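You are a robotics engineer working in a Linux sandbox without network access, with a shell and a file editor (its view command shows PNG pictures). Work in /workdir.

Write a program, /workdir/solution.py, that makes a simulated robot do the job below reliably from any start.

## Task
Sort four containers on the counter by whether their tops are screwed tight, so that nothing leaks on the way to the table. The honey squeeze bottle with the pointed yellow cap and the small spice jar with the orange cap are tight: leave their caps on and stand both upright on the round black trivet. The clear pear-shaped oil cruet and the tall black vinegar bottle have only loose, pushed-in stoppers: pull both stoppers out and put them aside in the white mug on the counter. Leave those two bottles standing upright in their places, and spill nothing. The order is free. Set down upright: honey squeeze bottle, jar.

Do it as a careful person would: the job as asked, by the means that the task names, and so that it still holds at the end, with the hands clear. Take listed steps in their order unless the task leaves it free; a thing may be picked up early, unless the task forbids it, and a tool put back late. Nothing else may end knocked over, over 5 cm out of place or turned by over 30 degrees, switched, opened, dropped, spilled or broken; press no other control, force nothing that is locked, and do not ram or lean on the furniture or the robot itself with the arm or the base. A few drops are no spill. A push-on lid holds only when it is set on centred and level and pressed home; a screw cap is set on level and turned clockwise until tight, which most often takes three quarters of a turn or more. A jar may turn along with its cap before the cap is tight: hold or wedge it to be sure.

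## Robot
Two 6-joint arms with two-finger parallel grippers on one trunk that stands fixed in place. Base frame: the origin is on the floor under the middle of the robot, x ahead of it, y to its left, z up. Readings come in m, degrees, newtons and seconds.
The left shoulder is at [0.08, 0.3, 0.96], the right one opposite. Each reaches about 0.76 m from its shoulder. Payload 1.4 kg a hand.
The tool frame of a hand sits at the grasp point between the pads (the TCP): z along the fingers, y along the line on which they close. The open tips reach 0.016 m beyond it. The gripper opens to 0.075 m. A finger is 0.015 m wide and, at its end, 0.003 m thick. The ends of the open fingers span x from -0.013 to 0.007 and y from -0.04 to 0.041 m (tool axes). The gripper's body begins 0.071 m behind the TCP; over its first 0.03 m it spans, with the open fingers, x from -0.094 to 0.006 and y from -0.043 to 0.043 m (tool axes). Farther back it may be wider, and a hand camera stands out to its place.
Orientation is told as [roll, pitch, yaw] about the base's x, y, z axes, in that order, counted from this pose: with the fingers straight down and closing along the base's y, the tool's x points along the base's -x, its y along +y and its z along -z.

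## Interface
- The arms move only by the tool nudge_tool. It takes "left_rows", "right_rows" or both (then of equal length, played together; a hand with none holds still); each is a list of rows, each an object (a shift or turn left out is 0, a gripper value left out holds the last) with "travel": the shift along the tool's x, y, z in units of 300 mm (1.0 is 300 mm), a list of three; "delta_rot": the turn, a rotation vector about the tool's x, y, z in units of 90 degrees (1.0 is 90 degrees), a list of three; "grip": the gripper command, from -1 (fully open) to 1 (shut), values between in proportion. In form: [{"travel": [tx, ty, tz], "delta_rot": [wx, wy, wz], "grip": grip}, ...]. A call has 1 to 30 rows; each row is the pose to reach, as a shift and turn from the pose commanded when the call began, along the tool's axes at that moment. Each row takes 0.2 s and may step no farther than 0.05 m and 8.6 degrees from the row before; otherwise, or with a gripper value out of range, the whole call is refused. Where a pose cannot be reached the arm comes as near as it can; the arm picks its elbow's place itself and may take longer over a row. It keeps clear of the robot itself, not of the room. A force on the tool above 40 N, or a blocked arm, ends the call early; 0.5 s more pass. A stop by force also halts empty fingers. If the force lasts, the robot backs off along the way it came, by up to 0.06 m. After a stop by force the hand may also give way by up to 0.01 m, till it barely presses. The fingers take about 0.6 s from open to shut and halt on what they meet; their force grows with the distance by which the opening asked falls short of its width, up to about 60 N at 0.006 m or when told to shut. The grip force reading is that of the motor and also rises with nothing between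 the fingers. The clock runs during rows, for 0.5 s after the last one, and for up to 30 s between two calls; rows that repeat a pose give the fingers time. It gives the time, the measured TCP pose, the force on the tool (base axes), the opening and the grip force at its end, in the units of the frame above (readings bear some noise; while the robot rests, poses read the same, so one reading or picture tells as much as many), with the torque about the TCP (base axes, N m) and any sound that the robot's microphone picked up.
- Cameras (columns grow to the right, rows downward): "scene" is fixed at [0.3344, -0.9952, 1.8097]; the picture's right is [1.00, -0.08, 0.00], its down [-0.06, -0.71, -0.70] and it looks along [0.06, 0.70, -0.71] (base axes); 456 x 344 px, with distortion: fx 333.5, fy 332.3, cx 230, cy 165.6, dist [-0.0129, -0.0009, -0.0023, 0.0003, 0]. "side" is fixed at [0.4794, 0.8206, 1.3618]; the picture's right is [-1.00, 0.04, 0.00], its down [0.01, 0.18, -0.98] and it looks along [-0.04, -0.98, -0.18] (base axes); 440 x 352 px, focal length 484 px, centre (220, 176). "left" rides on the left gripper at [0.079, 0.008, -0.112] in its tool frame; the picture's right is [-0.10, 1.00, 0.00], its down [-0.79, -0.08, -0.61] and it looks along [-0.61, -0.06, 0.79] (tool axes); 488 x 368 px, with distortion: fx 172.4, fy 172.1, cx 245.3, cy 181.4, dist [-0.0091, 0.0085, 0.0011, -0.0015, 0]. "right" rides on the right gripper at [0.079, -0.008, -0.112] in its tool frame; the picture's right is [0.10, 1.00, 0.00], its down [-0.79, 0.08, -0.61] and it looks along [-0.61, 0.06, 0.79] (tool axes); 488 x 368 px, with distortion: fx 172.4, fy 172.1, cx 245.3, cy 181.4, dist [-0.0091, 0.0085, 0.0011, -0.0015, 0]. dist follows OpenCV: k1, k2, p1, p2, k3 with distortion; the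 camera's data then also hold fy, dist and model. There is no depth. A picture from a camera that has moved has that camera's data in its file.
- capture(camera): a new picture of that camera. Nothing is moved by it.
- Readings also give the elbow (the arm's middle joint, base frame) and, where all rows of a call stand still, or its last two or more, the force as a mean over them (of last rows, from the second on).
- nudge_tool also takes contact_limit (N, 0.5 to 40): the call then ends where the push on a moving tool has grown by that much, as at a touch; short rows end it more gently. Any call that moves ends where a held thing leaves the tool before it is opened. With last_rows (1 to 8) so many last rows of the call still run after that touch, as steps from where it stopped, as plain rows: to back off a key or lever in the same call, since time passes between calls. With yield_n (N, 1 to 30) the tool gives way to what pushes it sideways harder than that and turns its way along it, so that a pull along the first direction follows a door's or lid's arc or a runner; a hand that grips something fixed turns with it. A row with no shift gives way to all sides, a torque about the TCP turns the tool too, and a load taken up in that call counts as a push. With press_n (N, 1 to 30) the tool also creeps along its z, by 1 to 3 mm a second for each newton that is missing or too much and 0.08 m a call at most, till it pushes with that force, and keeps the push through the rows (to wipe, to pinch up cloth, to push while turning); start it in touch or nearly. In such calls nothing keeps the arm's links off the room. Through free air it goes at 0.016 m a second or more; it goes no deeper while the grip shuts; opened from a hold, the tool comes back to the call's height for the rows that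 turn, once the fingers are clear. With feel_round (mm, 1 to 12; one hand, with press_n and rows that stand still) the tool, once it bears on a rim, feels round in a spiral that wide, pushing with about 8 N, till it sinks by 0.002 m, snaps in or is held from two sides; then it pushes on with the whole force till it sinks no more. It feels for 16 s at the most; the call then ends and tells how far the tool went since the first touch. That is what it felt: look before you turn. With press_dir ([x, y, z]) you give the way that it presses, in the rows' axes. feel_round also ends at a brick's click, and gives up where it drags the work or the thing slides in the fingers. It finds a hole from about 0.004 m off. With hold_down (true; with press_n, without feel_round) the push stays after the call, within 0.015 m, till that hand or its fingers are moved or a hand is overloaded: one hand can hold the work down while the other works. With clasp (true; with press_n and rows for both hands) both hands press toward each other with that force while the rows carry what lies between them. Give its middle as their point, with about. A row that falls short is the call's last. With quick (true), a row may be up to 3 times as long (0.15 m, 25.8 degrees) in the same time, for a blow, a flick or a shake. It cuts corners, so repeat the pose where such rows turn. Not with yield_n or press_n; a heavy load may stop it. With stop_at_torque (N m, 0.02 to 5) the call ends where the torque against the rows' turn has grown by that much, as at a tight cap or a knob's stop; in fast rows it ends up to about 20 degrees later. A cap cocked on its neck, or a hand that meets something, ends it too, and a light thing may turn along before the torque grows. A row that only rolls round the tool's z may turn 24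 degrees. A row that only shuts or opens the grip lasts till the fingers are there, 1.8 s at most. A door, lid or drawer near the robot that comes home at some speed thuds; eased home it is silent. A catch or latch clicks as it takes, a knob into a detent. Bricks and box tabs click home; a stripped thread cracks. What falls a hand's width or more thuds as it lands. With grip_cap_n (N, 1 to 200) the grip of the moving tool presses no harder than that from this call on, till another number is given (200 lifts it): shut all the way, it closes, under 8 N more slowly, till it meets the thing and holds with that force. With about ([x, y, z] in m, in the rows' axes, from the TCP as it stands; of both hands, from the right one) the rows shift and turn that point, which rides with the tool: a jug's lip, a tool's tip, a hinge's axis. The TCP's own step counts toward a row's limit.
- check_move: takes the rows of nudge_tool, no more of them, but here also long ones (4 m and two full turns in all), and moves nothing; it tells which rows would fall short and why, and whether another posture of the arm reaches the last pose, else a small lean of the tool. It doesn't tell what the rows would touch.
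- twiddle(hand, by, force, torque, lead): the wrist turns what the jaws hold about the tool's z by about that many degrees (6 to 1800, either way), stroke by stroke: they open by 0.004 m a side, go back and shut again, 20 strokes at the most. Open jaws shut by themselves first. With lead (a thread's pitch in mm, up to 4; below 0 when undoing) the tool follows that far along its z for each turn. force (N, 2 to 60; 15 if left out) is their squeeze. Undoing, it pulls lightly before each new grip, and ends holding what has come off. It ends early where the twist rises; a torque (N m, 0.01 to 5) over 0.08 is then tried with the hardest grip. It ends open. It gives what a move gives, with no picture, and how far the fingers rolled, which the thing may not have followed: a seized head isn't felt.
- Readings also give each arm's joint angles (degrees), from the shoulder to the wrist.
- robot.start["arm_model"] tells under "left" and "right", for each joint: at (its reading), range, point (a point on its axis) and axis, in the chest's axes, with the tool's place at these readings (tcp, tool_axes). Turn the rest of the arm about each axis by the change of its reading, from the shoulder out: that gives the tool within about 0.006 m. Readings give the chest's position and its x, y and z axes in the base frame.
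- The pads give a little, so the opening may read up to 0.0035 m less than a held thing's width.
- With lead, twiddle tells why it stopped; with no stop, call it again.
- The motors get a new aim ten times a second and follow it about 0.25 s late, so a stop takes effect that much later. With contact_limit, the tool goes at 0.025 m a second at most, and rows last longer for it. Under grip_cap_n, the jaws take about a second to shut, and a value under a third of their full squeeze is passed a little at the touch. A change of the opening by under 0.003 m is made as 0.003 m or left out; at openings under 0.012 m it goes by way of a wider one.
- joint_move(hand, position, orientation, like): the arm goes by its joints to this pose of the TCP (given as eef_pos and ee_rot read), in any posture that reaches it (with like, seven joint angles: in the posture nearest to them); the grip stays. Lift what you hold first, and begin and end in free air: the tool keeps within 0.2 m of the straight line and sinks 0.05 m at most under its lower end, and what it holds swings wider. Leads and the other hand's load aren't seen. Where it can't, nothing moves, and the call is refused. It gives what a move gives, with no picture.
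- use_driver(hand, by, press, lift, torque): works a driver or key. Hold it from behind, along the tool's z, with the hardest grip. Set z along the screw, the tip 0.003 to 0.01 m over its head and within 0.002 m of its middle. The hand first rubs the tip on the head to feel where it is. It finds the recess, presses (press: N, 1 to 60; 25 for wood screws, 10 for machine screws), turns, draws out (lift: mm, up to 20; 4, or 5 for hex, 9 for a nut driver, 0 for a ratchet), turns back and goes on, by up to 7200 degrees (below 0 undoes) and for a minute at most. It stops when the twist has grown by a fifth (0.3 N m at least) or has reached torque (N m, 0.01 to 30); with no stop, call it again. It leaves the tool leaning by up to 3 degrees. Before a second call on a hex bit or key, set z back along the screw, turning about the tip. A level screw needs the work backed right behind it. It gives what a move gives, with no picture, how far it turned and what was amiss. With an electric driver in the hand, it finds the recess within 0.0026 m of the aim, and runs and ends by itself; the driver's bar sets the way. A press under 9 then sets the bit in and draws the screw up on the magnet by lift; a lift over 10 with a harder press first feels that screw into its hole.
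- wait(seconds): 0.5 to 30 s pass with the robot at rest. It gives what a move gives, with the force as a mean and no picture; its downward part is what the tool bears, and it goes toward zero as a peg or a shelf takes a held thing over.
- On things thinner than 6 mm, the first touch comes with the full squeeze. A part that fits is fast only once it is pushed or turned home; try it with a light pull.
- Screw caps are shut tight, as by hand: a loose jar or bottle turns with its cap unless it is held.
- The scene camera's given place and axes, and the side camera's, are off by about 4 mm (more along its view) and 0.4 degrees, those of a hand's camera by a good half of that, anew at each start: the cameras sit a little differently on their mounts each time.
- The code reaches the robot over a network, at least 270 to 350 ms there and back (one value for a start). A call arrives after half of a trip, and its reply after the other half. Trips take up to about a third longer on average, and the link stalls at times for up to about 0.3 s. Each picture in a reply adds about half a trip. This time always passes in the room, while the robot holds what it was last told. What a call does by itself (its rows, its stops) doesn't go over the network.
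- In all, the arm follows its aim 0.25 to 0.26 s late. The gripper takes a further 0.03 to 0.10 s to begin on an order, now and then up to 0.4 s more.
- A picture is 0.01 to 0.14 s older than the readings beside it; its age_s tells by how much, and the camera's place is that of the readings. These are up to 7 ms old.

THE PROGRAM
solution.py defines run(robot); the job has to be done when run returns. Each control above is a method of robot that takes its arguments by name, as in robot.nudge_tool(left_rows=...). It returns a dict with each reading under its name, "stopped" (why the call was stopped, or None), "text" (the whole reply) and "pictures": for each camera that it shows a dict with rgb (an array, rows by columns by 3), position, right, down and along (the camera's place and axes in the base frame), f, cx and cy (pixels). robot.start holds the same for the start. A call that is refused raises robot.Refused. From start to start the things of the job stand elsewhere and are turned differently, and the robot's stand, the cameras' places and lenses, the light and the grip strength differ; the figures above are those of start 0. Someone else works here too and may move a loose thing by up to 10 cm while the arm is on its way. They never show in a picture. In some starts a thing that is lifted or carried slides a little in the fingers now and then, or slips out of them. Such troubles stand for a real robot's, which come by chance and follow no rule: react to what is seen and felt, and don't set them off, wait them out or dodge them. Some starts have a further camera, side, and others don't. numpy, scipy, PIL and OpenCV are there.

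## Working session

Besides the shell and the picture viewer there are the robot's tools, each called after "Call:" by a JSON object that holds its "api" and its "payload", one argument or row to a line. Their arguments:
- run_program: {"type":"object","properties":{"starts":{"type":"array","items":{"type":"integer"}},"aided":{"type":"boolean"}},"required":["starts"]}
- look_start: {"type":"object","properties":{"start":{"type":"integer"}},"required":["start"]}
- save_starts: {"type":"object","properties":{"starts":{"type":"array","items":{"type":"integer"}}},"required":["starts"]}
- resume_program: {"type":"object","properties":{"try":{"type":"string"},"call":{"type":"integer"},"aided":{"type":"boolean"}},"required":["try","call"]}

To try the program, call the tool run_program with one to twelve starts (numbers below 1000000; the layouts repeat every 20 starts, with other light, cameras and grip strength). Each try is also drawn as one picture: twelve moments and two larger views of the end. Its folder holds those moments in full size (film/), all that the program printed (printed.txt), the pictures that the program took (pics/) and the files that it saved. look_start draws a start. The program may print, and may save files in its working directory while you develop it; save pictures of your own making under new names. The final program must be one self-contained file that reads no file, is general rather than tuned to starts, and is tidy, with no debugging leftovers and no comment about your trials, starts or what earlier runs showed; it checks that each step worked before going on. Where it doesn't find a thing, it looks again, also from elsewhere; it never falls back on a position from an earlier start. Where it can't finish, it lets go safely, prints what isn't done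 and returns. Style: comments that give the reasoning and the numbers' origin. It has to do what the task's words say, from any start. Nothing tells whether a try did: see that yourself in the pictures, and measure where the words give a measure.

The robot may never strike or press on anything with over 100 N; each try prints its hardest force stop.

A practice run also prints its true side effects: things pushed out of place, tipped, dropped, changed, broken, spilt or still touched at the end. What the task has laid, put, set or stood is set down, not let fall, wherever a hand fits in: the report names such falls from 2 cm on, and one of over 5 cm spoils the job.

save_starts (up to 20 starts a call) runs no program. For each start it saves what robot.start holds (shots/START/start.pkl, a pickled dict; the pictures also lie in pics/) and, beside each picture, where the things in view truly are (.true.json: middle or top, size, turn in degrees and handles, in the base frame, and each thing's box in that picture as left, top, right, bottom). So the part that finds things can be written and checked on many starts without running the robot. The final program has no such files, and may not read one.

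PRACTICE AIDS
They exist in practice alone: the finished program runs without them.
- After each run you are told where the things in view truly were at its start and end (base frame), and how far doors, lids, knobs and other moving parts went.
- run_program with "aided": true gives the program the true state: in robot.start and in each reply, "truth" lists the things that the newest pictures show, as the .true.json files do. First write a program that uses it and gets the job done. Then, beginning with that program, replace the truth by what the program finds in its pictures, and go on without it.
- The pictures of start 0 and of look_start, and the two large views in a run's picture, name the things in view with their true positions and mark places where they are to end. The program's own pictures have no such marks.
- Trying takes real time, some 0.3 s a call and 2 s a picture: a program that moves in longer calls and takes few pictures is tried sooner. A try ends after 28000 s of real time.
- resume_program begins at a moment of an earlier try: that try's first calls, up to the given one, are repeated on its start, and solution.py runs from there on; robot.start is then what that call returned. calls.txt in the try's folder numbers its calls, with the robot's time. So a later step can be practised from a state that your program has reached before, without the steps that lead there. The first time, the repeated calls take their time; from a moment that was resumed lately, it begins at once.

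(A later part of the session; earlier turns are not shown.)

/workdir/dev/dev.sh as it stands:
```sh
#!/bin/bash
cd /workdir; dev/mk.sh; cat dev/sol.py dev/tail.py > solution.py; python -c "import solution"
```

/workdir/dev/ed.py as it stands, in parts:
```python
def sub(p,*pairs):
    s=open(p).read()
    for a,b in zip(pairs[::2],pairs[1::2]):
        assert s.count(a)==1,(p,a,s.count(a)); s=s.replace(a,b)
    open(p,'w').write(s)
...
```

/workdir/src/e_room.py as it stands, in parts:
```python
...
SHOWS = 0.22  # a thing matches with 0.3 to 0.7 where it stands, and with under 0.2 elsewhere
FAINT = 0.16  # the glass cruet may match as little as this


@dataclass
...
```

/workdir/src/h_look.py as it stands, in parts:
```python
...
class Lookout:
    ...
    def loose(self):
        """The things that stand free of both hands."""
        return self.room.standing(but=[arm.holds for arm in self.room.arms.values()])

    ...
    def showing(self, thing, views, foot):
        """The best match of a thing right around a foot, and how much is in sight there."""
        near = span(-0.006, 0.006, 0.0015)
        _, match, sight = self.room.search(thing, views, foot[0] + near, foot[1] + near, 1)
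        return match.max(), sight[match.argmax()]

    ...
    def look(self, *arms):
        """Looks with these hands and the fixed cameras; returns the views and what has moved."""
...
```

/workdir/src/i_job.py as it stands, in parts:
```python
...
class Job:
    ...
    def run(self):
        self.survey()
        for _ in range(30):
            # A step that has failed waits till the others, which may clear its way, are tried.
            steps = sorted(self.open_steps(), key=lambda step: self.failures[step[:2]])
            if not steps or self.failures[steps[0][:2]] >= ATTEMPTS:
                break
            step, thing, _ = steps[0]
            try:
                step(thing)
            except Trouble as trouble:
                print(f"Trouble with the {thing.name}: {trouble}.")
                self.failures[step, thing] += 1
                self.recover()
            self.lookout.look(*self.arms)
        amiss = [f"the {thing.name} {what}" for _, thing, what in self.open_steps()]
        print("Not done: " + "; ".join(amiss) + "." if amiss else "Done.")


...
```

```bash
cd /workdir && cat src/g_drive.py src/h_look.py dev/tail.py
```

```text
# ---------------------------------------------------------------------------- moving

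BRISK, GENTLE = 0.022, 0.009  # mean step of a row: in free air; with a load or near things
FRICTION = np.array([0.2, 0.4, 0.47, 0.47, 0.3, 0.3])  # by how much a moving joint trails


class Driver:
    """Takes the arms through true poses, and keeps their readings."""

    def __init__(self, robot):
        self.robot = robot
        self.arms = {"left": Arm("left", 1), "right": Arm("right", -1)}
        self.pops = 0  # how many the microphone has picked up
        for arm in self.arms.values():
            arm.read(robot.start)
            arm.told = arm.joints

    def nudge(self, rows, **options):
        """One call of the robot; Trouble if that ends early."""
        try:
            reply = self.robot.nudge_tool(
                **{arm.name + "_rows": its for arm, its in rows.items()}, **options)
        except self.robot.Refused as refusal:
            raise Trouble(f"a move was refused: {refusal}") from None
        for arm in self.arms.values():
            arm.read(reply)
        self.pops += any("heard" in line and "pop" in line for line in reply["text"].splitlines())
        if reply["stopped"] or "out of reach" in reply["text"]:
            for arm in rows:  # the robot now holds the measured pose
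                arm.told = arm.joints
            raise Trouble(reply["stopped"] or "a pose was out of reach")

    def play(self, tables):
        """Plays a table of joint angles for each arm that is to move, a row at a time."""
        tables = {arm: np.vstack([arm.told, table]) for arm, table in tables.items()}
        while True:  # a row may step 0.05 m and 8.6 degrees, so longer ones are halved
            poses = {arm: forward(arm.side, table)[:2] for arm, table in tables.items()}
            long = np.flatnonzero(np.any([
                (norm(np.diff(tcp, axis=0)) > 0.048)
                | (norm(to_vector(transposed(axes[:-1]) @ axes[1:])) > 8.3)
                for tcp, axes in poses.values()], 0))
            if not len(long):
                break
            tables = {arm: np.insert(table, long + 1, (table[long] + table[long + 1]) / 2, 0)
                      for arm, table in tables.items()}
        count = len(next(iter(tables.values())))
        for part in np.array_split(np.arange(1, count), (count + 28) // 30):
            rows, now = {}, part[0] - 1
            for arm, (tcp, axes) in poses.items():
                rows[arm] = [{"travel": ((tcp[i] - tcp[now]) @ axes[now] / 0.3).tolist(),
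                              "delta_rot": (to_vector(axes[now].T @ axes[i]) / 90).tolist()}
                             for i in part]
            self.nudge(rows)
            for arm, table in tables.items():
                arm.told = table[part[-1]]

    def move(self, arm, way, pace):
        """Follows straight legs through poses, easing in and out so the arm doesn't swing."""
        for first, last in zip(way, way[1:]):
            count = int(np.clip(norm((last - first) * POSE_SCALE) / pace + 2, 2, 29))
            share = (1 - np.cos(np.pi * np.r_[np.arange(1, count + 1) / count, 1]))[:, None] / 2
            joints = arm.solve(first + share * (last - first), slack=5)
            if np.isnan(joints).any():
                raise Trouble(f"the {arm.name} arm can't reach a pose on its way")
            steps = np.diff(joints, axis=0, prepend=[arm.joints])
            steps[-2:] = steps[-3]  # the last way of each joint counts while it comes to rest
            self.play({arm: arm.braced(joints, arm.weight) + FRICTION * np.tanh(steps / 0.05)})
            if norm(arm.pose()[:2] - last[:2]) > 0.018:  # friction alone leaves under 8 mm
                raise Trouble(f"the {arm.name} hand is held back on its way")

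    def settle(self, arm, pose):
        """Friction leaves the joints a little short; asking for that much more makes it up."""
        wanted = arm.solve(pose, slack=5)
        for _ in range(5):
            miss = arm.pose() - pose
            if norm(miss[:3]) < 0.0025 and norm(miss[3:]) < 1.5:
                return
            if norm(miss[:3]) > 0.03 or np.isnan(wanted).any():
                raise Trouble(f"the {arm.name} hand stays {norm(miss[:3]) / MM:.0f} mm off its aim")
            self.play({arm: [arm.told + wanted - arm.joints] * 2})

    def weigh(self, arm, pose):
        """Learns the weight of a load from how far the hand hangs off the pose it was told."""
        for _ in range(3):
            sag = pose[2] - arm.pose()[2]
            if abs(sag) < 0.006:
                return
            give = arm.pose(arm.braced(arm.joints, 1.0))[2] - arm.pose()[2]  # metres a newton
            arm.weight += 0.7 * sag / give  # the rest is friction
            self.move(arm, [pose, pose], GENTLE)

    def relax(self, *arms):
        """Tells arms to be where they are, which takes off all push and pull."""
        for arm in arms:
            arm.weight = 0.0
        self.play({arm: between(arm.told, arm.joints, 5)[1:] for arm in arms})

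    def grip(self, arm, opening, force=None):
        options = {"grip_cap_n": force} if force else {}
        self.nudge({arm: [{"grip": 1 - 2 * min(opening / OPEN, 1)}] * 3}, **options)


# --------------------------------------------------------------------------- looking

FAR_MOVE = 0.13  # someone may move a thing by 0.1 m


class Lookout:
    """Takes pictures, and keeps the room up to date with them."""

    def __init__(self, robot, room):
        self.robot, self.room = robot, room
        self.fixed = [camera for camera in robot.start["pictures"] if camera not in room.arms]

    def view(self, camera, picture=None):
        picture = picture or self.robot.capture(camera=camera)["pictures"][camera]
        view = View(camera, picture, self.room.arms)
        self.room.add(view)
        return view

    def loose(self):
        """The things that stand free of both hands."""
        return self.room.standing(but=[arm.holds for arm in self.room.arms.values()])

    def find(self, views, things):
        """Looks for things all over the worktop; one that doesn't show stays unknown."""
        room = self.room
        for view in views:
            room.aim(view)
        xs, ys = span(0.36, 0.86, 0.004), span(-0.75, 0.55, 0.004)  # all that an arm reaches
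        for thing in things:
            # Until three things have been sighted, the cameras disagree by a centimetre.
            rough = len(room.standing()) < 3
            feet, match, _ = room.search(thing, views, xs, ys, 2 if rough else 1)
            if match.max() > FAINT:
                likely = match > 0.7 * match.max()
                feet, match = feet[likely], match[likely]
                if thing is room.trivet:
                    match *= self.slatted(views, feet)
                room.put(thing, feet[match.argmax()])
                thing.seen = True
                if rough and len(room.standing()) == 3:
                    room.sight(views, room.standing(), 0.018)
        room.sight(views, self.loose(), 0.008)

    def slatted(self, views, feet):
        """How much these places look like a grate with bare worktop all around it.

        By outline and colour alone, a black scale or a burner would pass for the trivet.
        """
        trivet = self.room.trivet
        ring = turn(2, span(0, 340, 20))[..., 0]
        on = np.vstack([0.03 * ring, 0.06 * ring]) + trivet.height * UP
        beside = (trivet.radius + 0.025) * ring
        sums = np.zeros((2, 2, len(feet)))
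        for view in views:
            depth, grey = view.depth_with(self.room.standing(but=[trivet])), view.colour[..., 0]
            contrast = np.sqrt(abs(cv2.blur(grey ** 2, (7, 7)) - cv2.blur(grey, (7, 7)) ** 2))
            slats = np.minimum(contrast / 0.15, 1)  # their shadows give a contrast of about 0.15
            for total, image, points in zip(sums, (slats, view.like("worktop")), (on, beside)):
                values, seen = view.sample(image, feet[:, None] + points, depth)
                total += (values * seen).mean(1), seen.mean(1)
        return (sums[:, 0] / (sums[:, 1] + 0.3)).prod(0)

    def find_edge(self, views):
        """Just under the worktop, the cupboards' wood shows up to its front edge."""
        xs = span(0.25, 0.60, 0.003)
        points = grid(xs, span(-0.5, 0.5, 0.01), [COUNTER - 0.03]).reshape(len(xs), -1, 3)
        wood, sight = np.zeros((2, len(xs)))
        for view in views:
            if view.arm:
                likeness, seen = view.sample(view.like("wood"), points, view.arm_depth)
                wood += ((likeness > 0.2) & seen).sum(1)
                sight += seen.sum(1)
        edge = xs[np.argmax(np.cumsum((wood - 0.3 * sight) / (sight + 20)))]
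        self.room.edge = min([edge] + [t.foot[0] - t.radius for t in self.room.standing()])

    def find_handle(self, views):
        """The direction in which a thin white bow stands out from the mug."""
        mug = self.room.mug
        if mug.foot is None:
            return
        angles = span(0, 355, 5)
        bow = HANDLE[1:-1]
        outward = (bow - [0.04, 0, 0.052]) / norm(bow - [0.04, 0, 0.052])[:, None]
        white = np.zeros(len(angles))
        for view in views:
            depth = view.depth_with(self.room.standing(but=[mug]))
            (inside, _), (on, seen), (outside, _) = (
                view.sample(view.like("white"),
                            mug.foot + (bow + off * outward) @ transposed(turn(2, angles)), depth)
                for off in (-0.011, 0, 0.011))
            white += (np.maximum(on - np.maximum(inside, outside), 0) * seen).sum(1)
        mug.handle = angles[np.argmax(np.roll(white, 1) + 2 * white + np.roll(white, -1))]

    def showing(self, thing, views, foot):
        """The best match of a thing right around a foot, and how much is in sight there."""
        near = span(-0.006, 0.006, 0.0015)
        _, match, sight = self.room.search(thing, views, foot[0] + near, foot[1] + near, 1)
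        return match.max(), sight[match.argmax()]

    def follow(self, views):
        """Notes which things stand elsewhere than they did, and returns them."""
        room, moved = self.room, []
        for thing in self.loose():
            around = span(-FAR_MOVE, FAR_MOVE, 0.004)
            feet, match, _ = room.search(thing, views, thing.foot[0] + around,
                                         thing.foot[1] + around, 1)
            best = feet[match.argmax()]
            if norm(best - thing.foot) > 0.012:
                here, sight = self.showing(thing, views, thing.foot)
                there, _ = self.showing(thing, views, best)
                # Where its place is hidden, only a clear match elsewhere counts.
                if there > max(here + 0.06, FAINT if sight > 0.6 else SHOWS + 0.05):
                    if not thing.away:  # it belongs where someone else has put it
                        thing.place = None
                    room.put(thing, best)
                    moved.append(thing)
        return moved

    def look(self, *arms):
        """Looks with these hands and the fixed cameras; returns the views and what has moved."""
        views = [self.view(camera) for camera in [arm.name for arm in arms] + self.fixed]
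        moved = self.follow(views)
        self.room.sight(views, self.loose(), 0.008)
        if self.room.mug in moved:
            self.find_handle(views)
        return views, moved

    def locate(self, view, thing, foot, parts=None):
        """Where a hand's own picture puts a thing that is expected at foot; or None.

        What is left of the arm's error cancels between this picture and the next short move.
        """
        result = self.room.measure(view, thing, foot, 0.008, parts)
        if not result or result[3] < FAINT:
            return None
        # The distance is told by the thing's size in the picture, which is good to about 4 %.
        ray = foot + result[2] * UP - view.eye
        noise = result[1] + np.eye(3) * MM ** 2 + np.outer(ray, ray) * 0.04 ** 2
        doubt = np.diag([0.004, 0.004, 0.002]) ** 2
        return foot + doubt @ np.linalg.solve(doubt + noise, result[0] - foot)




# ---- dev only
import pickle as _pk, time as _tm, traceback as _tb
_NAME=dict(mug='white mug',jar='turmeric jar',honey='honey bottle',vinegar='balsamic vinegar bottle',trivet='trivet',cruet='olive oil cruet')
_LOG=[]; _TXT=[]
def _note(*a): _TXT.append(' '.join(str(x) for x in a))
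class _Proxy:
    def __init__(s,r): s._r=r; s.start=r.start; s.Refused=r.Refused; _LOG.append(('start',{},r.start))
    def __getattr__(s,k):
        f=getattr(s._r,k)
        def g(**kw):
            r=f(**kw); _LOG.append((k,kw,r))
            ex=[l for l in r['text'].split('\n') if l and not l.startswith(('left_','right_','chest','time','left joints','right joints','taken'))]
            if ex: _note('  !!',len(_LOG)-1,ex)
            return r
        return g
def _trace(cls,name,after=None):
    f=getattr(cls,name)
    def g(self,*a,**k):
        d=[getattr(x,'name',None) or (f'{x.arm.name[0]} h{x.hold[0]*1000:.0f} y{x.pose[3]:.0f} p{x.pose[4]:.0f} m{x.merit*1000:.0f}' if isinstance(x,Grasp) else '') for x in a]
        if not after: _note(f'[{len(_LOG)-1}] {name}',*d)
        r=f(self,*a,**k)
        if after: after(self,r,*a)
        return r
    setattr(cls,name,g)
def _truth(n):
    T={}
    for _,_,r in _LOG[-n:]:
        for t in r.get('truth',[]) or []:
            if 'centre' in t: T[t['name']]=t
    return T
def _foot(T,k):
    t=T.get(_NAME[k])
    if not t: return None
    p=np.array([*t['centre'][:2],t['foot_top_z'][0]])
    if k=='mug': p[:2]+=0.017*np.array([np.cos(np.radians(t['yaw'])),np.sin(np.radians(t['yaw']))])
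    return p
def _errs(room,n):
    T=_truth(n); out=[]
    for k,t in room.things.items():
        p=_foot(T,k)
        if t.foot is None: out.append(k+' ?')
        elif p is not None: out.append(f"{k[:3]} {np.round((t.foot-p)*1000).astype(int).tolist()}"+(f" TILT{T[_NAME[k]]['tilt']}" if T[_NAME[k]]['tilt'] else ''))
    return ' '.join(out).replace(', ',',')
def _a_look(s,r,*a): _note(f'   look[{len(_LOG)-1}]',[t.name for t in r[1]] or '',_errs(s.room,len(r[0])))
def _a_locate(s,r,v,t,f,p=None): _note('   locate',t.name,None if r is None else np.round((r-f)*1000,1))
def _a_move(s,r,arm,way,pace): _note(f'   move[{len(_LOG)-1}]',arm.name[0],len(way)-1,np.round(way[-1][:3],3),np.round(way[-1][3:]),'miss',np.round((arm.pose()-way[-1])*[1e3,1e3,1e3,1,1],1),f'w{arm.weight:.2f} o{arm.opening*1000:.1f}')
def _a_settle(s,r,arm,pose): _note(f'   settle[{len(_LOG)-1}]',np.round((arm.pose()-pose)*[1e3,1e3,1e3,1,1],1))
def _a_grip(s,r,arm,o,f=None): _note(f'   grip[{len(_LOG)-1}]',arm.name[0],o,f,'->',arm.opening)
def _a_survey(s,r): _note('survey',_errs(s.room,8),'edge',round(s.room.edge,3),'handle',s.room.mug.handle,(_truth(8).get('white mug',{}).get('yaw',0)+180)%360)
for _n in [n for n in vars(Job) if n in ('take','carry','let_go','deliver','pull','stow','release','free_hand','uncork','recover','put_back','fetch','stand_down','raise_up','set_aside')]: _trace(Job,_n)
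_trace(Job,'survey',_a_survey); _trace(Lookout,'look',_a_look); _trace(Lookout,'locate',_a_locate)
_trace(Driver,'move',_a_move); _trace(Driver,'settle',_a_settle); _trace(Driver,'grip',_a_grip)
_run=run
def run(robot):
    import builtins; np.set_printoptions(suppress=True,linewidth=200); pr=builtins.print; t0=_tm.time()
    def both(*a,**k): _note('PRINT',*a); pr(*a,**k)
    builtins.print=both
    try: _run(_Proxy(robot))
    except Exception: _note(_tb.format_exc()); pr(_tb.format_exc()[-700:])
    finally:
        builtins.print=pr
        _note('calls',len(_LOG),'real',round(_tm.time()-t0),'cpu',round(_tm.process_time()))
        open('trace.txt','w').write('\n'.join(_TXT)+'\n'); _pk.dump(_LOG,open('log.pkl','wb'))
```

```bash
cd /workdir && cat dev/ed.py dev/rp.py dev/t10.py; ls runs; ls runs/017_start23 | head -20
```

```text
def sub(p,*pairs):
    s=open(p).read()
    for a,b in zip(pairs[::2],pairs[1::2]):
        assert s.count(a)==1,(p,a,s.count(a)); s=s.replace(a,b)
    open(p,'w').write(s)
def cut(p,a,b,new):
    s=open(p).read(); i=s.index(a); j=s.index(b,i); open(p,'w').write(s[:i]+new+s[j:])
"""Replays a logged try offline with the module that made it (or one that makes the same calls)."""
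import sys,pickle,importlib; sys.path.insert(0,'dev')
import numpy as np
np.set_printoptions(precision=3,suppress=True,linewidth=190)
NAME=dict(mug='white mug',jar='turmeric jar',honey='honey bottle',vinegar='balsamic vinegar bottle',trivet='trivet',cruet='olive oil cruet')
class End(Exception): pass
class Replay:
    class Refused(Exception): pass
    def __init__(s,f): s.L=pickle.load(open(f,'rb')); s.start=s.L[0][2]; s.i=0
    def __getattr__(s,k):
        def g(**kw):
            s.i+=1
            if s.i>=len(s.L) or s.L[s.i][0]!=k: raise End(s.i)
            return s.L[s.i][2]
        return g
    def truth(s,name,n=4):
        for _,_,r in s.L[s.i:max(s.i-n,0):-1]:
            for t in r.get('truth') or []:
                if t['name']==name and 'centre' in t: return t
"""How well things show in the looks between steps."""
import os; os.environ['OMP_NUM_THREADS']=os.environ['OPENBLAS_NUM_THREADS']='1'
import sys,glob; sys.path.insert(0,'dev')
from rp import *
import sol as S
from sol import *
def one(f):
    R=Replay(f); j=S.Job(R); j.survey(); room=j.room; L=R.L; out={k:[] for k in room.things}; pops=0
    for i in range(R.i+1,len(L)):
        k,kw,r=L[i]
        if k=='nudge_tool':
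            for a in j.arms: a.read(r)
            if 'pop' in r['text']: room.bottles[min(pops,1)].stopper=None; pops+=1
        if [l[1].get('camera') for l in L[i-3:i+1]]==['left','right','scene','side']:
            V=[j.lookout.view(c,p) for l in L[i-3:i+1] for c,p in l[2]['pictures'].items()]; R.i=i
            for n,th in room.things.items():
                t=R.truth(NAME[n])
                if t and norm(np.array(t['centre'][:2])-th.foot[:2])>0.025: room.put(th,np.r_[t['centre'][:2],room.support(th,np.array(t['centre'][:2]))])
            room.sight(V,room.standing(),0.008)
            for n,th in room.things.items(): out[n].append(j.lookout.showing(th,V,th.foot)+j.lookout.showing(th,V[:3],th.foot))
    return f[5:16]+' '+' '.join(f"{n[:3]} {np.min(np.array(v)[:,0]):.2f},{np.min(np.array(v)[:,2]):.2f}/{np.min(np.array(v)[:,3]):.1f}" for n,v in out.items())
if __name__=='__main__':
    from multiprocessing import Pool
    F=sorted(sum([glob.glob(f'runs/{a}/log.pkl') for a in sys.argv[1:]],[]))
    for l in Pool(2).imap(one,F): print(l,flush=True)
003_start0
004_start0
005_start0
006_start0
007_start0
008_start0
009_start0
010_start0
011_start11
011_start13
011_start17
011_start2
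011_start3
011_start5
012_start0
012_start4
013_start1
013_start2
013_start3
013_start5
013_start6
013_start7
013_start8
013_start9
014_start10
014_start11
014_start12
014_start13
014_start14
014_start15
014_start16
014_start17
014_start18
014_start19
014_start7
014_start8
015_start7
015_start8
016_start10
016_start11
016_start12
016_start13
016_start14
016_start15
016_start16
016_start17
016_start19
016_start9
017_start13
017_start15
017_start17
017_start19
017_start20
017_start21
017_start22
017_start23
calls.txt
film
film.png
log.pkl
pics
printed.txt
solution.py
trace.txt
```

```bash
cd /workdir && python - <<'E'
import sys; sys.path.insert(0,'dev')
from ed import *
sub('src/h_look.py','''    def locate(self, view''','''    def take_stock(self):
        """Looks with all cameras, and notes what no longer stands where it is in full sight."""
        views, _ = self.look(*self.room.arms.values())
        for thing in self.loose():
            match, sight = self.showing(thing, views, thing.foot)
            if sight > 1:
                thing.seen = match > GONE

    def locate(self, view''')
sub('src/e_room.py','''FAINT = 0.16  # the glass cruet may match as little as this
''','''FAINT = 0.16  # the glass cruet may match as little as this
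GONE = 0.10  # bare worktop, or a thing that has tipped over, matches less
''')
sub('src/i_job.py','''            self.lookout.look(*self.arms)
        amiss''','''            self.lookout.take_stock()
        amiss''')
E
dev/dev.sh
```

```text
(no output)
```

Call:
{"api": "run_program", "payload": {
  "starts": [18,12,23,17,11,24,25,26],
  "aided": true
}}

```text
start 18: the program ran to its end; ended at 360 s after 205 calls; force stops 0; side effects: none; picture: runs/018_start18/film.png
truly, at the start (base frame, m): honey bottle middle [0.649, 0.009, 0.997], turned 18.0 degrees; trivet top [0.561, -0.291, 0.948], turned 95.0 degrees; turmeric jar middle [0.616, 0.131, 0.98], turned 118.0 degrees; olive oil cruet middle [0.575, 0.374, 1.047], turned 33.0 degrees; olive oil cruet stopper middle [0.575, 0.374, 1.184], turned 33.0 degrees; white mug middle [0.504, 0.054, 0.981], turned 42.0 degrees; balsamic vinegar bottle middle [0.586, 0.205, 1.062], turned -108.0 degrees; balsamic vinegar bottle stopper middle [0.586, 0.205, 1.21], turned -108.0 degrees; trivet middle [0.561, -0.291, 0.939], turned 95.0 degrees; right top drawer middle [0.668, 0.314, 0.806], slid to 0.0 (shut 0.0, open 0.38); turmeric jar cap middle [0.616, 0.131, 1.024], turned 118.0 degrees; far right drawer middle [0.668, -0.153, 0.806], slid to 0.0 (shut 0.0, open 0.38)
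truly, at the end (base frame, m): honey bottle middle [0.592, -0.287, 1.015], turned -15.0 degrees; trivet top [0.561, -0.291, 0.948], turned 95.0 degrees; turmeric jar middle [0.526, -0.291, 0.998], turned 59.0 degrees; olive oil cruet middle [0.573, 0.374, 1.047], turned 33.0 degrees; white mug middle [0.504, 0.054, 0.981], turned 42.0 degrees; balsamic vinegar bottle middle [0.585, 0.204, 1.062], turned -108.0 degrees; turmeric jar cap middle [0.526, -0.291, 1.042], turned 59.0 degrees; honey bottle cap middle [0.592, -0.287, 1.093], turned -15.0 degrees; trivet middle [0.561, -0.291, 0.939], turned 95.0 degrees
truly, parts that move: right top drawer slides from 0 (shut) to 380 (open) mm: 0 at the start, 0 to 0 on the way, 0 at the end; far right drawer slides from 0 (shut) to 380 (open) mm: 0 at the start, 0 to 0 on the way, 0 at the end; right browning dial turns from -125 (shut) to 125 (open) degrees: 25 at the start, 25 to 25 on the way, 25 at the end; left browning dial turns from -125 (shut) to 125 (open) degrees: 25 at the start, 25 to 25 on the way, 25 at the end; right toaster lever slides from 0 (shut) to 56 (open) mm: -0 at the start, -0 to -0 on the way, -0 at the end; left toaster lever slides from 0 (shut) to 56 (open) mm: -0 at the start, -0 to -0 on the way, -0 at the end; left toaster cancel button slides from 0 (shut) to 2 (open) mm: -0 at the start, -0 to -0 on the way, -0 at the end; right toaster cancel button slides from 0 (shut) to 2 (open) mm: -0 at the start, -0 to -0 on the way, -0 at the end
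Done.

start 12: the program ran to its end; ended at 459 s after 260 calls; force stops 0; side effects: none; picture: runs/018_start12/film.png
truly, at the start (base frame, m): honey bottle middle [0.609, -0.261, 0.997], turned 113.0 degrees; trivet top [0.525, -0.464, 0.948], turned 84.0 degrees; turmeric jar middle [0.594, -0.185, 0.98], turned 20.0 degrees; olive oil cruet middle [0.625, 0.249, 1.047], turned 142.0 degrees; olive oil cruet stopper middle [0.625, 0.249, 1.184], turned 142.0 degrees; white mug middle [0.488, -0.219, 0.981], turned 59.0 degrees; balsamic vinegar bottle middle [0.573, 0.056, 1.062], turned -99.0 degrees; balsamic vinegar bottle stopper middle [0.573, 0.056, 1.21], turned -99.0 degrees; trivet middle [0.525, -0.464, 0.939], turned 84.0 degrees; rear right burner knob middle [0.358, 0.524, 0.774], turned to 0.0 degrees (shut 0.0, open 180.0); far right drawer middle [0.618, -0.403, 0.806], slid to 0.0 (shut 0.0, open 0.38); turmeric jar cap middle [0.594, -0.185, 1.024], turned 20.0 degrees; honey bottle cap middle [0.609, -0.261, 1.075], turned 113.0 degrees; right top drawer middle [0.618, 0.064, 0.806], slid to 0.0 (shut 0.0, open 0.38); glass butter dish middle [0.735, -0.41, 0.936], turned -96.0 degrees; butter middle [0.735, -0.407, 0.95], turned -96.0 degrees
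truly, at the end (base frame, m): honey bottle middle [0.563, -0.469, 1.015], turned 97.0 degrees; trivet top [0.525, -0.464, 0.948], turned 83.0 degrees; turmeric jar middle [0.498, -0.451, 0.998], turned 19.0 degrees; olive oil cruet middle [0.623, 0.25, 1.047], turned 143.0 degrees; white mug middle [0.488, -0.219, 0.981], turned 59.0 degrees; balsamic vinegar bottle middle [0.573, 0.056, 1.062], turned -98.0 degrees; turmeric jar cap middle [0.498, -0.451, 1.042], turned 19.0 degrees; honey bottle cap middle [0.563, -0.469, 1.093], turned 97.0 degrees; trivet middle [0.525, -0.464, 0.939], turned 83.0 degrees; microwave door button middle [0.667, -0.191, 1.389], turned to -0.0 degrees (shut 0.0, open 12.0)
truly, parts that move: rear right burner knob turns from 0 (shut) to 180 (open) degrees: 0 at the start, 0 to 0 on the way, 0 at the end; far right drawer slides from 0 (shut) to 380 (open) mm: 0 at the start, 0 to 0 on the way, 0 at the end; right top drawer slides from 0 (shut) to 380 (open) mm: 0 at the start, 0 to 0 on the way, 0 at the end; microwave door button turns from 0 (shut) to 12 (open) degrees: -0 at the start, -0 to -0 on the way, -0 at the end; left browning dial turns from -125 (shut) to 125 (open) degrees: 25 at the start, 25 to 25 on the way, 25 at the end; right browning dial turns from -125 (shut) to 125 (open) degrees: 25 at the start, 25 to 25 on the way, 25 at the end; left toaster lever slides from 0 (shut) to 56 (open) mm: -0 at the start, -0 to -0 on the way, -0 at the end; left toaster cancel button slides from 0 (shut) to 2 (open) mm: -0 at the start, -0 to -0 on the way, -0 at the end
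Trouble with the oil cruet: stopped in row 9 (left hand): the held thing left the tool; the commanded pose is now the measured one.
Done.

start 23: the program ran to its end; ended at 368 s after 194 calls; force stops 0; side effects: none; picture: runs/018_start23/film.png
truly, at the start (base frame, m): honey bottle middle [0.576, -0.267, 0.997], turned -127.0 degrees; trivet top [0.476, -0.467, 0.948], turned 95.0 degrees; turmeric jar middle [0.572, -0.153, 0.98], turned -160.0 degrees; olive oil cruet middle [0.567, 0.273, 1.047], turned -106.0 degrees; olive oil cruet stopper middle [0.567, 0.273, 1.184], turned -106.0 degrees; white mug middle [0.417, -0.203, 0.981], turned -111.0 degrees; balsamic vinegar bottle middle [0.52, 0.049, 1.062], turned -95.0 degrees; balsamic vinegar bottle stopper middle [0.52, 0.049, 1.21], turned -95.0 degrees; trivet middle [0.476, -0.467, 0.939], turned 95.0 degrees; rear right burner knob middle [0.308, 0.574, 0.774], turned to 0.0 degrees (shut 0.0, open 180.0); honey bottle cap middle [0.576, -0.267, 1.075], turned -127.0 degrees; right top drawer middle [0.568, 0.114, 0.806], slid to 0.0 (shut 0.0, open 0.38); far right drawer middle [0.568, -0.354, 0.806], slid to 0.0 (shut 0.0, open 0.38); right burner grate middle [0.65, 0.551, 0.917], turned -90.0 degrees; front right burner knob middle [0.308, 0.661, 0.774], turned to 0.0 degrees (shut 0.0, open 180.0); turmeric jar cap middle [0.572, -0.153, 1.024], turned -160.0 degrees
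truly, at the end (base frame, m): honey bottle middle [0.444, -0.453, 1.015], turned 178.0 degrees; trivet top [0.476, -0.467, 0.948], turned 95.0 degrees; turmeric jar middle [0.503, -0.481, 0.998], turned -155.0 degrees; olive oil cruet middle [0.567, 0.275, 1.047], turned -106.0 degrees; olive oil cruet stopper middle [0.426, -0.21, 0.991], turned 167.0 degrees; white mug middle [0.417, -0.203, 0.981], turned -111.0 degrees; balsamic vinegar bottle middle [0.52, 0.049, 1.062], turned -95.0 degrees; honey bottle cap middle [0.444, -0.453, 1.093], turned 178.0 degrees; turmeric jar cap middle [0.503, -0.481, 1.042], turned -155.0 degrees; trivet middle [0.476, -0.467, 0.939], turned 95.0 degrees; microwave door button middle [0.617, -0.141, 1.389], turned to -0.0 degrees (shut 0.0, open 12.0); microwave start button middle [0.609, -0.169, 1.437], slid to -0.0 (shut 0.0, open 0.002); microwave stop button middle [0.609, -0.129, 1.437], slid to -0.0 (shut 0.0, open 0.002)
truly, parts that move: rear right burner knob turns from 0 (shut) to 180 (open) degrees: 0 at the start, 0 to 0 on the way, 0 at the end; right top drawer slides from 0 (shut) to 380 (open) mm: 0 at the start, 0 to 0 on the way, 0 at the end; far right drawer slides from 0 (shut) to 380 (open) mm: 0 at the start, 0 to 0 on the way, 0 at the end; front right burner knob turns from 0 (shut) to 180 (open) degrees: 0 at the start, 0 to 0 on the way, 0 at the end; left browning dial turns from -125 (shut) to 125 (open) degrees: 25 at the start, 25 to 25 on the way, 25 at the end; right browning dial turns from -125 (shut) to 125 (open) degrees: 25 at the start, 25 to 25 on the way, 25 at the end; microwave door button turns from 0 (shut) to 12 (open) degrees: -0 at the start, -0 to -0 on the way, -0 at the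 end; microwave stop button slides from 0 (shut) to 2 (open) mm: -0 at the start, -0 to -0 on the way, -0 at the end
Trouble with the honey bottle: the spice jar stands elsewhere now.
Done.

start 17: the program ran to its end; ended at 492 s after 254 calls; force stops 0; side effects: none; picture: runs/018_start17/film.png
truly, at the start (base frame, m): honey bottle middle [0.738, -0.075, 0.997], turned -155.0 degrees; trivet top [0.664, -0.3, 0.948], turned 96.0 degrees; turmeric jar middle [0.757, 0.02, 0.98], turned 70.0 degrees; olive oil cruet middle [0.636, 0.28, 1.047], turned 145.0 degrees; olive oil cruet stopper middle [0.636, 0.28, 1.184], turned 145.0 degrees; white mug middle [0.605, -0.119, 0.981], turned -19.0 degrees; balsamic vinegar bottle middle [0.583, 0.16, 1.062], turned 121.0 degrees; balsamic vinegar bottle stopper middle [0.583, 0.16, 1.21], turned 121.0 degrees; trivet middle [0.664, -0.3, 0.939], turned 96.0 degrees; far right drawer middle [0.718, -0.303, 0.806], slid to 0.0 (shut 0.0, open 0.38); rear right burner knob middle [0.458, 0.624, 0.774], turned to 0.0 degrees (shut 0.0, open 180.0); right top drawer middle [0.718, 0.164, 0.806], slid to 0.0 (shut 0.0, open 0.38); glass butter dish middle [0.835, -0.31, 0.936], turned -96.0 degrees; butter middle [0.835, -0.307, 0.95], turned -96.0 degrees; butter dish cover middle [0.835, -0.31, 0.961], turned -96.0 degrees
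truly, at the end (base frame, m): honey bottle middle [0.661, -0.332, 1.015], turned -147.0 degrees; trivet top [0.664, -0.3, 0.948], turned 96.0 degrees; turmeric jar middle [0.641, -0.264, 0.998], turned 0.0 degrees; olive oil cruet middle [0.634, 0.284, 1.047], turned 146.0 degrees; white mug middle [0.605, -0.119, 0.981], turned -19.0 degrees; balsamic vinegar bottle middle [0.583, 0.159, 1.062], turned 121.0 degrees; turmeric jar cap middle [0.641, -0.264, 1.042], turned 0.0 degrees; honey bottle cap middle [0.661, -0.332, 1.093], turned -147.0 degrees; trivet middle [0.664, -0.3, 0.939], turned 96.0 degrees
truly, parts that move: far right drawer slides from 0 (shut) to 380 (open) mm: 0 at the start, 0 to 0 on the way, 0 at the end; rear right burner knob turns from 0 (shut) to 180 (open) degrees: 0 at the start, 0 to 0 on the way, 0 at the end; right top drawer slides from 0 (shut) to 380 (open) mm: 0 at the start, 0 to 0 on the way, 0 at the end; left browning dial turns from -125 (shut) to 125 (open) degrees: 25 at the start, 25 to 25 on the way, 25 at the end; right browning dial turns from -125 (shut) to 125 (open) degrees: 25 at the start, 25 to 25 on the way, 25 at the end; left toaster lever slides from 0 (shut) to 56 (open) mm: -0 at the start, -0 to -0 on the way, -0 at the end; right toaster lever slides from 0 (shut) to 56 (open) mm: -0 at the start, -0 to -0 on the way, -0 at the end; left toaster cancel button slides from 0 (shut) to 2 (open) mm: -0 at the start, -0 to -0 on the way, -0 at the end
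Done.

start 11: the program ran to its end; ended at 389 s after 202 calls; force stops 0; side effects: none; picture: runs/018_start11/film.png
truly, at the start (base frame, m): honey bottle middle [0.762, -0.136, 0.997], turned 15.0 degrees; trivet top [0.651, -0.329, 0.948], turned -77.0 degrees; turmeric jar middle [0.749, -0.043, 0.98], turned -154.0 degrees; olive oil cruet middle [0.623, 0.355, 1.047], turned -41.0 degrees; olive oil cruet stopper middle [0.623, 0.355, 1.184], turned -41.0 degrees; white mug middle [0.567, -0.105, 0.981], turned -139.0 degrees; balsamic vinegar bottle middle [0.666, 0.063, 1.062], turned -74.0 degrees; balsamic vinegar bottle stopper middle [0.666, 0.063, 1.21], turned -74.0 degrees; trivet middle [0.651, -0.329, 0.939], turned -77.0 degrees; far right drawer middle [0.718, -0.303, 0.806], slid to 0.0 (shut 0.0, open 0.38); rear right burner knob middle [0.458, 0.624, 0.774], turned to 0.0 degrees (shut 0.0, open 180.0); right top drawer middle [0.718, 0.164, 0.806], slid to 0.0 (shut 0.0, open 0.38); glass butter dish middle [0.835, -0.31, 0.936], turned -96.0 degrees; honey bottle cap middle [0.762, -0.136, 1.075], turned 15.0 degrees; butter middle [0.835, -0.307, 0.95], turned -96.0 degrees; butter dish cover middle [0.835, -0.31, 0.961], turned -96.0 degrees
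truly, at the end (base frame, m): honey bottle middle [0.679, -0.326, 1.015], turned -7.0 degrees; trivet top [0.651, -0.329, 0.948], turned -77.0 degrees; turmeric jar middle [0.608, -0.323, 0.998], turned 168.0 degrees; olive oil cruet middle [0.622, 0.356, 1.047], turned -41.0 degrees; white mug middle [0.567, -0.105, 0.981], turned -139.0 degrees; balsamic vinegar bottle middle [0.667, 0.063, 1.063], turned -76.0 degrees; turmeric jar cap middle [0.608, -0.323, 1.042], turned 168.0 degrees; honey bottle cap middle [0.679, -0.326, 1.093], turned -7.0 degrees; trivet middle [0.651, -0.329, 0.939], turned -77.0 degrees
truly, parts that move: far right drawer slides from 0 (shut) to 380 (open) mm: 0 at the start, 0 to 0 on the way, 0 at the end; rear right burner knob turns from 0 (shut) to 180 (open) degrees: 0 at the start, 0 to 0 on the way, 0 at the end; right top drawer slides from 0 (shut) to 380 (open) mm: 0 at the start, 0 to 0 on the way, 0 at the end; left browning dial turns from -125 (shut) to 125 (open) degrees: 25 at the start, 25 to 25 on the way, 25 at the end; right browning dial turns from -125 (shut) to 125 (open) degrees: 25 at the start, 25 to 25 on the way, 25 at the end; left toaster lever slides from 0 (shut) to 56 (open) mm: -0 at the start, -0 to -0 on the way, -0 at the end; right toaster lever slides from 0 (shut) to 56 (open) mm: -0 at the start, -0 to -0 on the way, -0 at the end; left toaster cancel button slides from 0 (shut) to 2 (open) mm: -0 at the start, -0 to -0 on the way, -0 at the end
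Done.

start 24: the program ran to its end; ended at 402 s after 225 calls; force stops 0; side effects: none; picture: runs/018_start24/film.png
truly, at the start (base frame, m): honey bottle middle [0.554, -0.299, 0.997], turned -177.0 degrees; trivet top [0.489, -0.529, 0.948], turned -150.0 degrees; turmeric jar middle [0.594, -0.07, 0.98], turned 69.0 degrees; olive oil cruet middle [0.423, 0.167, 1.047], turned -47.0 degrees; olive oil cruet stopper middle [0.423, 0.167, 1.184], turned -47.0 degrees; white mug middle [0.411, -0.169, 0.981], turned -86.0 degrees; balsamic vinegar bottle middle [0.45, -0.043, 1.062], turned -78.0 degrees; balsamic vinegar bottle stopper middle [0.45, -0.043, 1.21], turned -78.0 degrees; trivet middle [0.489, -0.529, 0.939], turned -150.0 degrees; rear right burner knob middle [0.308, 0.474, 0.774], turned to 0.0 degrees (shut 0.0, open 180.0); honey bottle cap middle [0.554, -0.299, 1.075], turned -177.0 degrees; front right burner knob middle [0.308, 0.561, 0.774], turned to 0.0 degrees (shut 0.0, open 180.0); right burner grate middle [0.65, 0.451, 0.917], turned -90.0 degrees; far right drawer middle [0.568, -0.453, 0.806], slid to 0.0 (shut 0.0, open 0.38)
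truly, at the end (base frame, m): honey bottle middle [0.461, -0.511, 1.015], turned 147.0 degrees; trivet top [0.489, -0.529, 0.948], turned -150.0 degrees; turmeric jar middle [0.516, -0.549, 0.998], turned -13.0 degrees; olive oil cruet middle [0.422, 0.167, 1.047], turned -47.0 degrees; white mug middle [0.411, -0.169, 0.981], turned -86.0 degrees; balsamic vinegar bottle middle [0.45, -0.043, 1.063], turned -78.0 degrees; balsamic vinegar bottle stopper middle [0.416, -0.184, 0.995], turned -73.0 degrees; honey bottle cap middle [0.461, -0.511, 1.093], turned 147.0 degrees; turmeric jar cap middle [0.516, -0.549, 1.042], turned -13.0 degrees; trivet middle [0.489, -0.529, 0.939], turned -150.0 degrees; microwave door button middle [0.617, -0.241, 1.389], turned to -0.0 degrees (shut 0.0, open 12.0); microwave start button middle [0.609, -0.269, 1.437], slid to -0.0 (shut 0.0, open 0.002); microwave stop button middle [0.609, -0.229, 1.437], slid to -0.0 (shut 0.0, open 0.002)
truly, parts that move: rear right burner knob turns from 0 (shut) to 180 (open) degrees: 0 at the start, 0 to 0 on the way, 0 at the end; front right burner knob turns from 0 (shut) to 180 (open) degrees: 0 at the start, 0 to 0 on the way, 0 at the end; far right drawer slides from 0 (shut) to 380 (open) mm: 0 at the start, 0 to 0 on the way, 0 at the end; microwave door button turns from 0 (shut) to 12 (open) degrees: -0 at the start, -0 to -0 on the way, -0 at the end; left browning dial turns from -125 (shut) to 125 (open) degrees: 25 at the start, 25 to 25 on the way, 25 at the end; right top drawer slides from 0 (shut) to 380 (open) mm: 0 at the start, 0 to 0 on the way, 0 at the end; right browning dial turns from -125 (shut) to 125 (open) degrees: 25 at the start, 25 to 25 on the way,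 25 at the end; microwave stop button slides from 0 (shut) to 2 (open) mm: -0 at the start, -0 to -0 on the way, -0 at the end
Trouble with the vinegar bottle: the oil cruet stands elsewhere now.
Trouble with the oil cruet: stopped in row 4 (right hand): the arm was blocked; the commanded pose is now the measured one.
Trouble with the honey bottle: the mug stands elsewhere now.
Done.

start 25: the program ran to its end; ended at 362 s after 203 calls; force stops 0; side effects: none; picture: runs/018_start25/film.png
truly, at the start (base frame, m): honey bottle middle [0.618, -0.085, 0.997], turned -96.0 degrees; trivet top [0.49, -0.309, 0.948], turned -40.0 degrees; turmeric jar middle [0.573, 0.068, 0.98], turned -2.0 degrees; olive oil cruet middle [0.58, 0.278, 1.047], turned -90.0 degrees; olive oil cruet stopper middle [0.58, 0.278, 1.184], turned -90.0 degrees; white mug middle [0.458, -0.058, 0.981], turned 24.0 degrees; balsamic vinegar bottle middle [0.436, 0.161, 1.062], turned -4.0 degrees; balsamic vinegar bottle stopper middle [0.436, 0.161, 1.21], turned -4.0 degrees; trivet middle [0.49, -0.309, 0.939], turned -40.0 degrees; turmeric jar cap middle [0.573, 0.068, 1.024], turned -2.0 degrees; right top drawer middle [0.568, 0.214, 0.806], slid to 0.0 (shut 0.0, open 0.38); left browning dial middle [0.703, 0.187, 0.993], turned to 25.0 degrees (shut -125.0, open 125.0); left toaster cancel button middle [0.71, 0.187, 1.042], slid to -0.0 (shut 0.0, open 0.002)
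truly, at the end (base frame, m): honey bottle middle [0.519, -0.308, 1.015], turned -117.0 degrees; trivet top [0.49, -0.309, 0.948], turned -40.0 degrees; turmeric jar middle [0.452, -0.305, 0.998], turned -10.0 degrees; olive oil cruet middle [0.575, 0.281, 1.047], turned -90.0 degrees; white mug middle [0.458, -0.058, 0.981], turned 24.0 degrees; balsamic vinegar bottle middle [0.436, 0.161, 1.062], turned -4.0 degrees; turmeric jar cap middle [0.452, -0.305, 1.042], turned -10.0 degrees; honey bottle cap middle [0.519, -0.308, 1.093], turned -117.0 degrees; trivet middle [0.49, -0.309, 0.939], turned -40.0 degrees
truly, parts that move: right top drawer slides from 0 (shut) to 380 (open) mm: 0 at the start, 0 to 0 on the way, 0 at the end; left browning dial turns from -125 (shut) to 125 (open) degrees: 25 at the start, 25 to 25 on the way, 25 at the end; left toaster cancel button slides from 0 (shut) to 2 (open) mm: -0 at the start, -0 to -0 on the way, -0 at the end; microwave door button turns from 0 (shut) to 12 (open) degrees: -0 at the start, -0 to -0 on the way, -0 at the end; right browning dial turns from -125 (shut) to 125 (open) degrees: 25 at the start, 25 to 25 on the way, 25 at the end; microwave stop button slides from 0 (shut) to 2 (open) mm: -0 at the start, -0 to -0 on the way, -0 at the end; microwave start button slides from 0 (shut) to 2 (open) mm: -0 at the start, -0 to -0 on the way, -0 at the end; right toaster lever slides from 0 (shut) to 56 (open) mm: -0 at the start, -0 to -0 on the way, -0 at the end
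Done.

start 26: the program ran to its end; ended at 363 s after 206 calls; force stops 0; side effects: none; picture: runs/018_start26/film.png
truly, at the start (base frame, m): honey bottle middle [0.636, -0.261, 0.997], turned -6.0 degrees; trivet top [0.504, -0.444, 0.948], turned 14.0 degrees; turmeric jar middle [0.66, -0.15, 0.98], turned -54.0 degrees; olive oil cruet middle [0.486, 0.115, 1.047], turned 53.0 degrees; olive oil cruet stopper middle [0.486, 0.115, 1.184], turned 53.0 degrees; white mug middle [0.506, -0.172, 0.981], turned -84.0 degrees; balsamic vinegar bottle middle [0.477, 0.007, 1.062], turned 97.0 degrees; balsamic vinegar bottle stopper middle [0.477, 0.007, 1.21], turned 97.0 degrees; trivet middle [0.504, -0.444, 0.939], turned 14.0 degrees; rear right burner knob middle [0.358, 0.524, 0.774], turned to 0.0 degrees (shut 0.0, open 180.0); far right drawer middle [0.618, -0.403, 0.806], slid to 0.0 (shut 0.0, open 0.38); right top drawer middle [0.618, 0.064, 0.806], slid to 0.0 (shut 0.0, open 0.38); honey bottle cap middle [0.636, -0.261, 1.075], turned -6.0 degrees; front right burner knob middle [0.358, 0.611, 0.774], turned to 0.0 degrees (shut 0.0, open 180.0); turmeric jar cap middle [0.66, -0.15, 1.024], turned -54.0 degrees; glass butter dish middle [0.735, -0.41, 0.936], turned -96.0 degrees
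truly, at the end (base frame, m): honey bottle middle [0.533, -0.456, 1.015], turned -51.0 degrees; trivet top [0.504, -0.444, 0.948], turned 14.0 degrees; turmeric jar middle [0.461, -0.431, 0.998], turned -116.0 degrees; olive oil cruet middle [0.486, 0.115, 1.047], turned 53.0 degrees; white mug middle [0.506, -0.172, 0.981], turned -84.0 degrees; balsamic vinegar bottle middle [0.477, 0.007, 1.062], turned 97.0 degrees; turmeric jar cap middle [0.461, -0.431, 1.042], turned -116.0 degrees; honey bottle cap middle [0.533, -0.456, 1.093], turned -51.0 degrees; trivet middle [0.504, -0.444, 0.939], turned 14.0 degrees; microwave door button middle [0.667, -0.191, 1.389], turned to -0.0 degrees (shut 0.0, open 12.0)
truly, parts that move: rear right burner knob turns from 0 (shut) to 180 (open) degrees: 0 at the start, 0 to 0 on the way, 0 at the end; far right drawer slides from 0 (shut) to 380 (open) mm: 0 at the start, 0 to 0 on the way, 0 at the end; right top drawer slides from 0 (shut) to 380 (open) mm: 0 at the start, 0 to 0 on the way, 0 at the end; front right burner knob turns from 0 (shut) to 180 (open) degrees: 0 at the start, 0 to 0 on the way, 0 at the end; microwave door button turns from 0 (shut) to 12 (open) degrees: -0 at the start, -0 to -0 on the way, -0 at the end; left browning dial turns from -125 (shut) to 125 (open) degrees: 25 at the start, 25 to 25 on the way, 25 at the end; right browning dial turns from -125 (shut) to 125 (open) degrees: 25 at the start, 25 to 25 on the way, 25 at the end; left toaster lever slides from 0 (shut) to 56 (open) mm: -0 at the start, -0 to -0 on the way, -0 at the end
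Trouble with the spice jar: stopped in row 13 (right hand): the held thing left the tool; the commanded pose is now the measured one.
Done.
```

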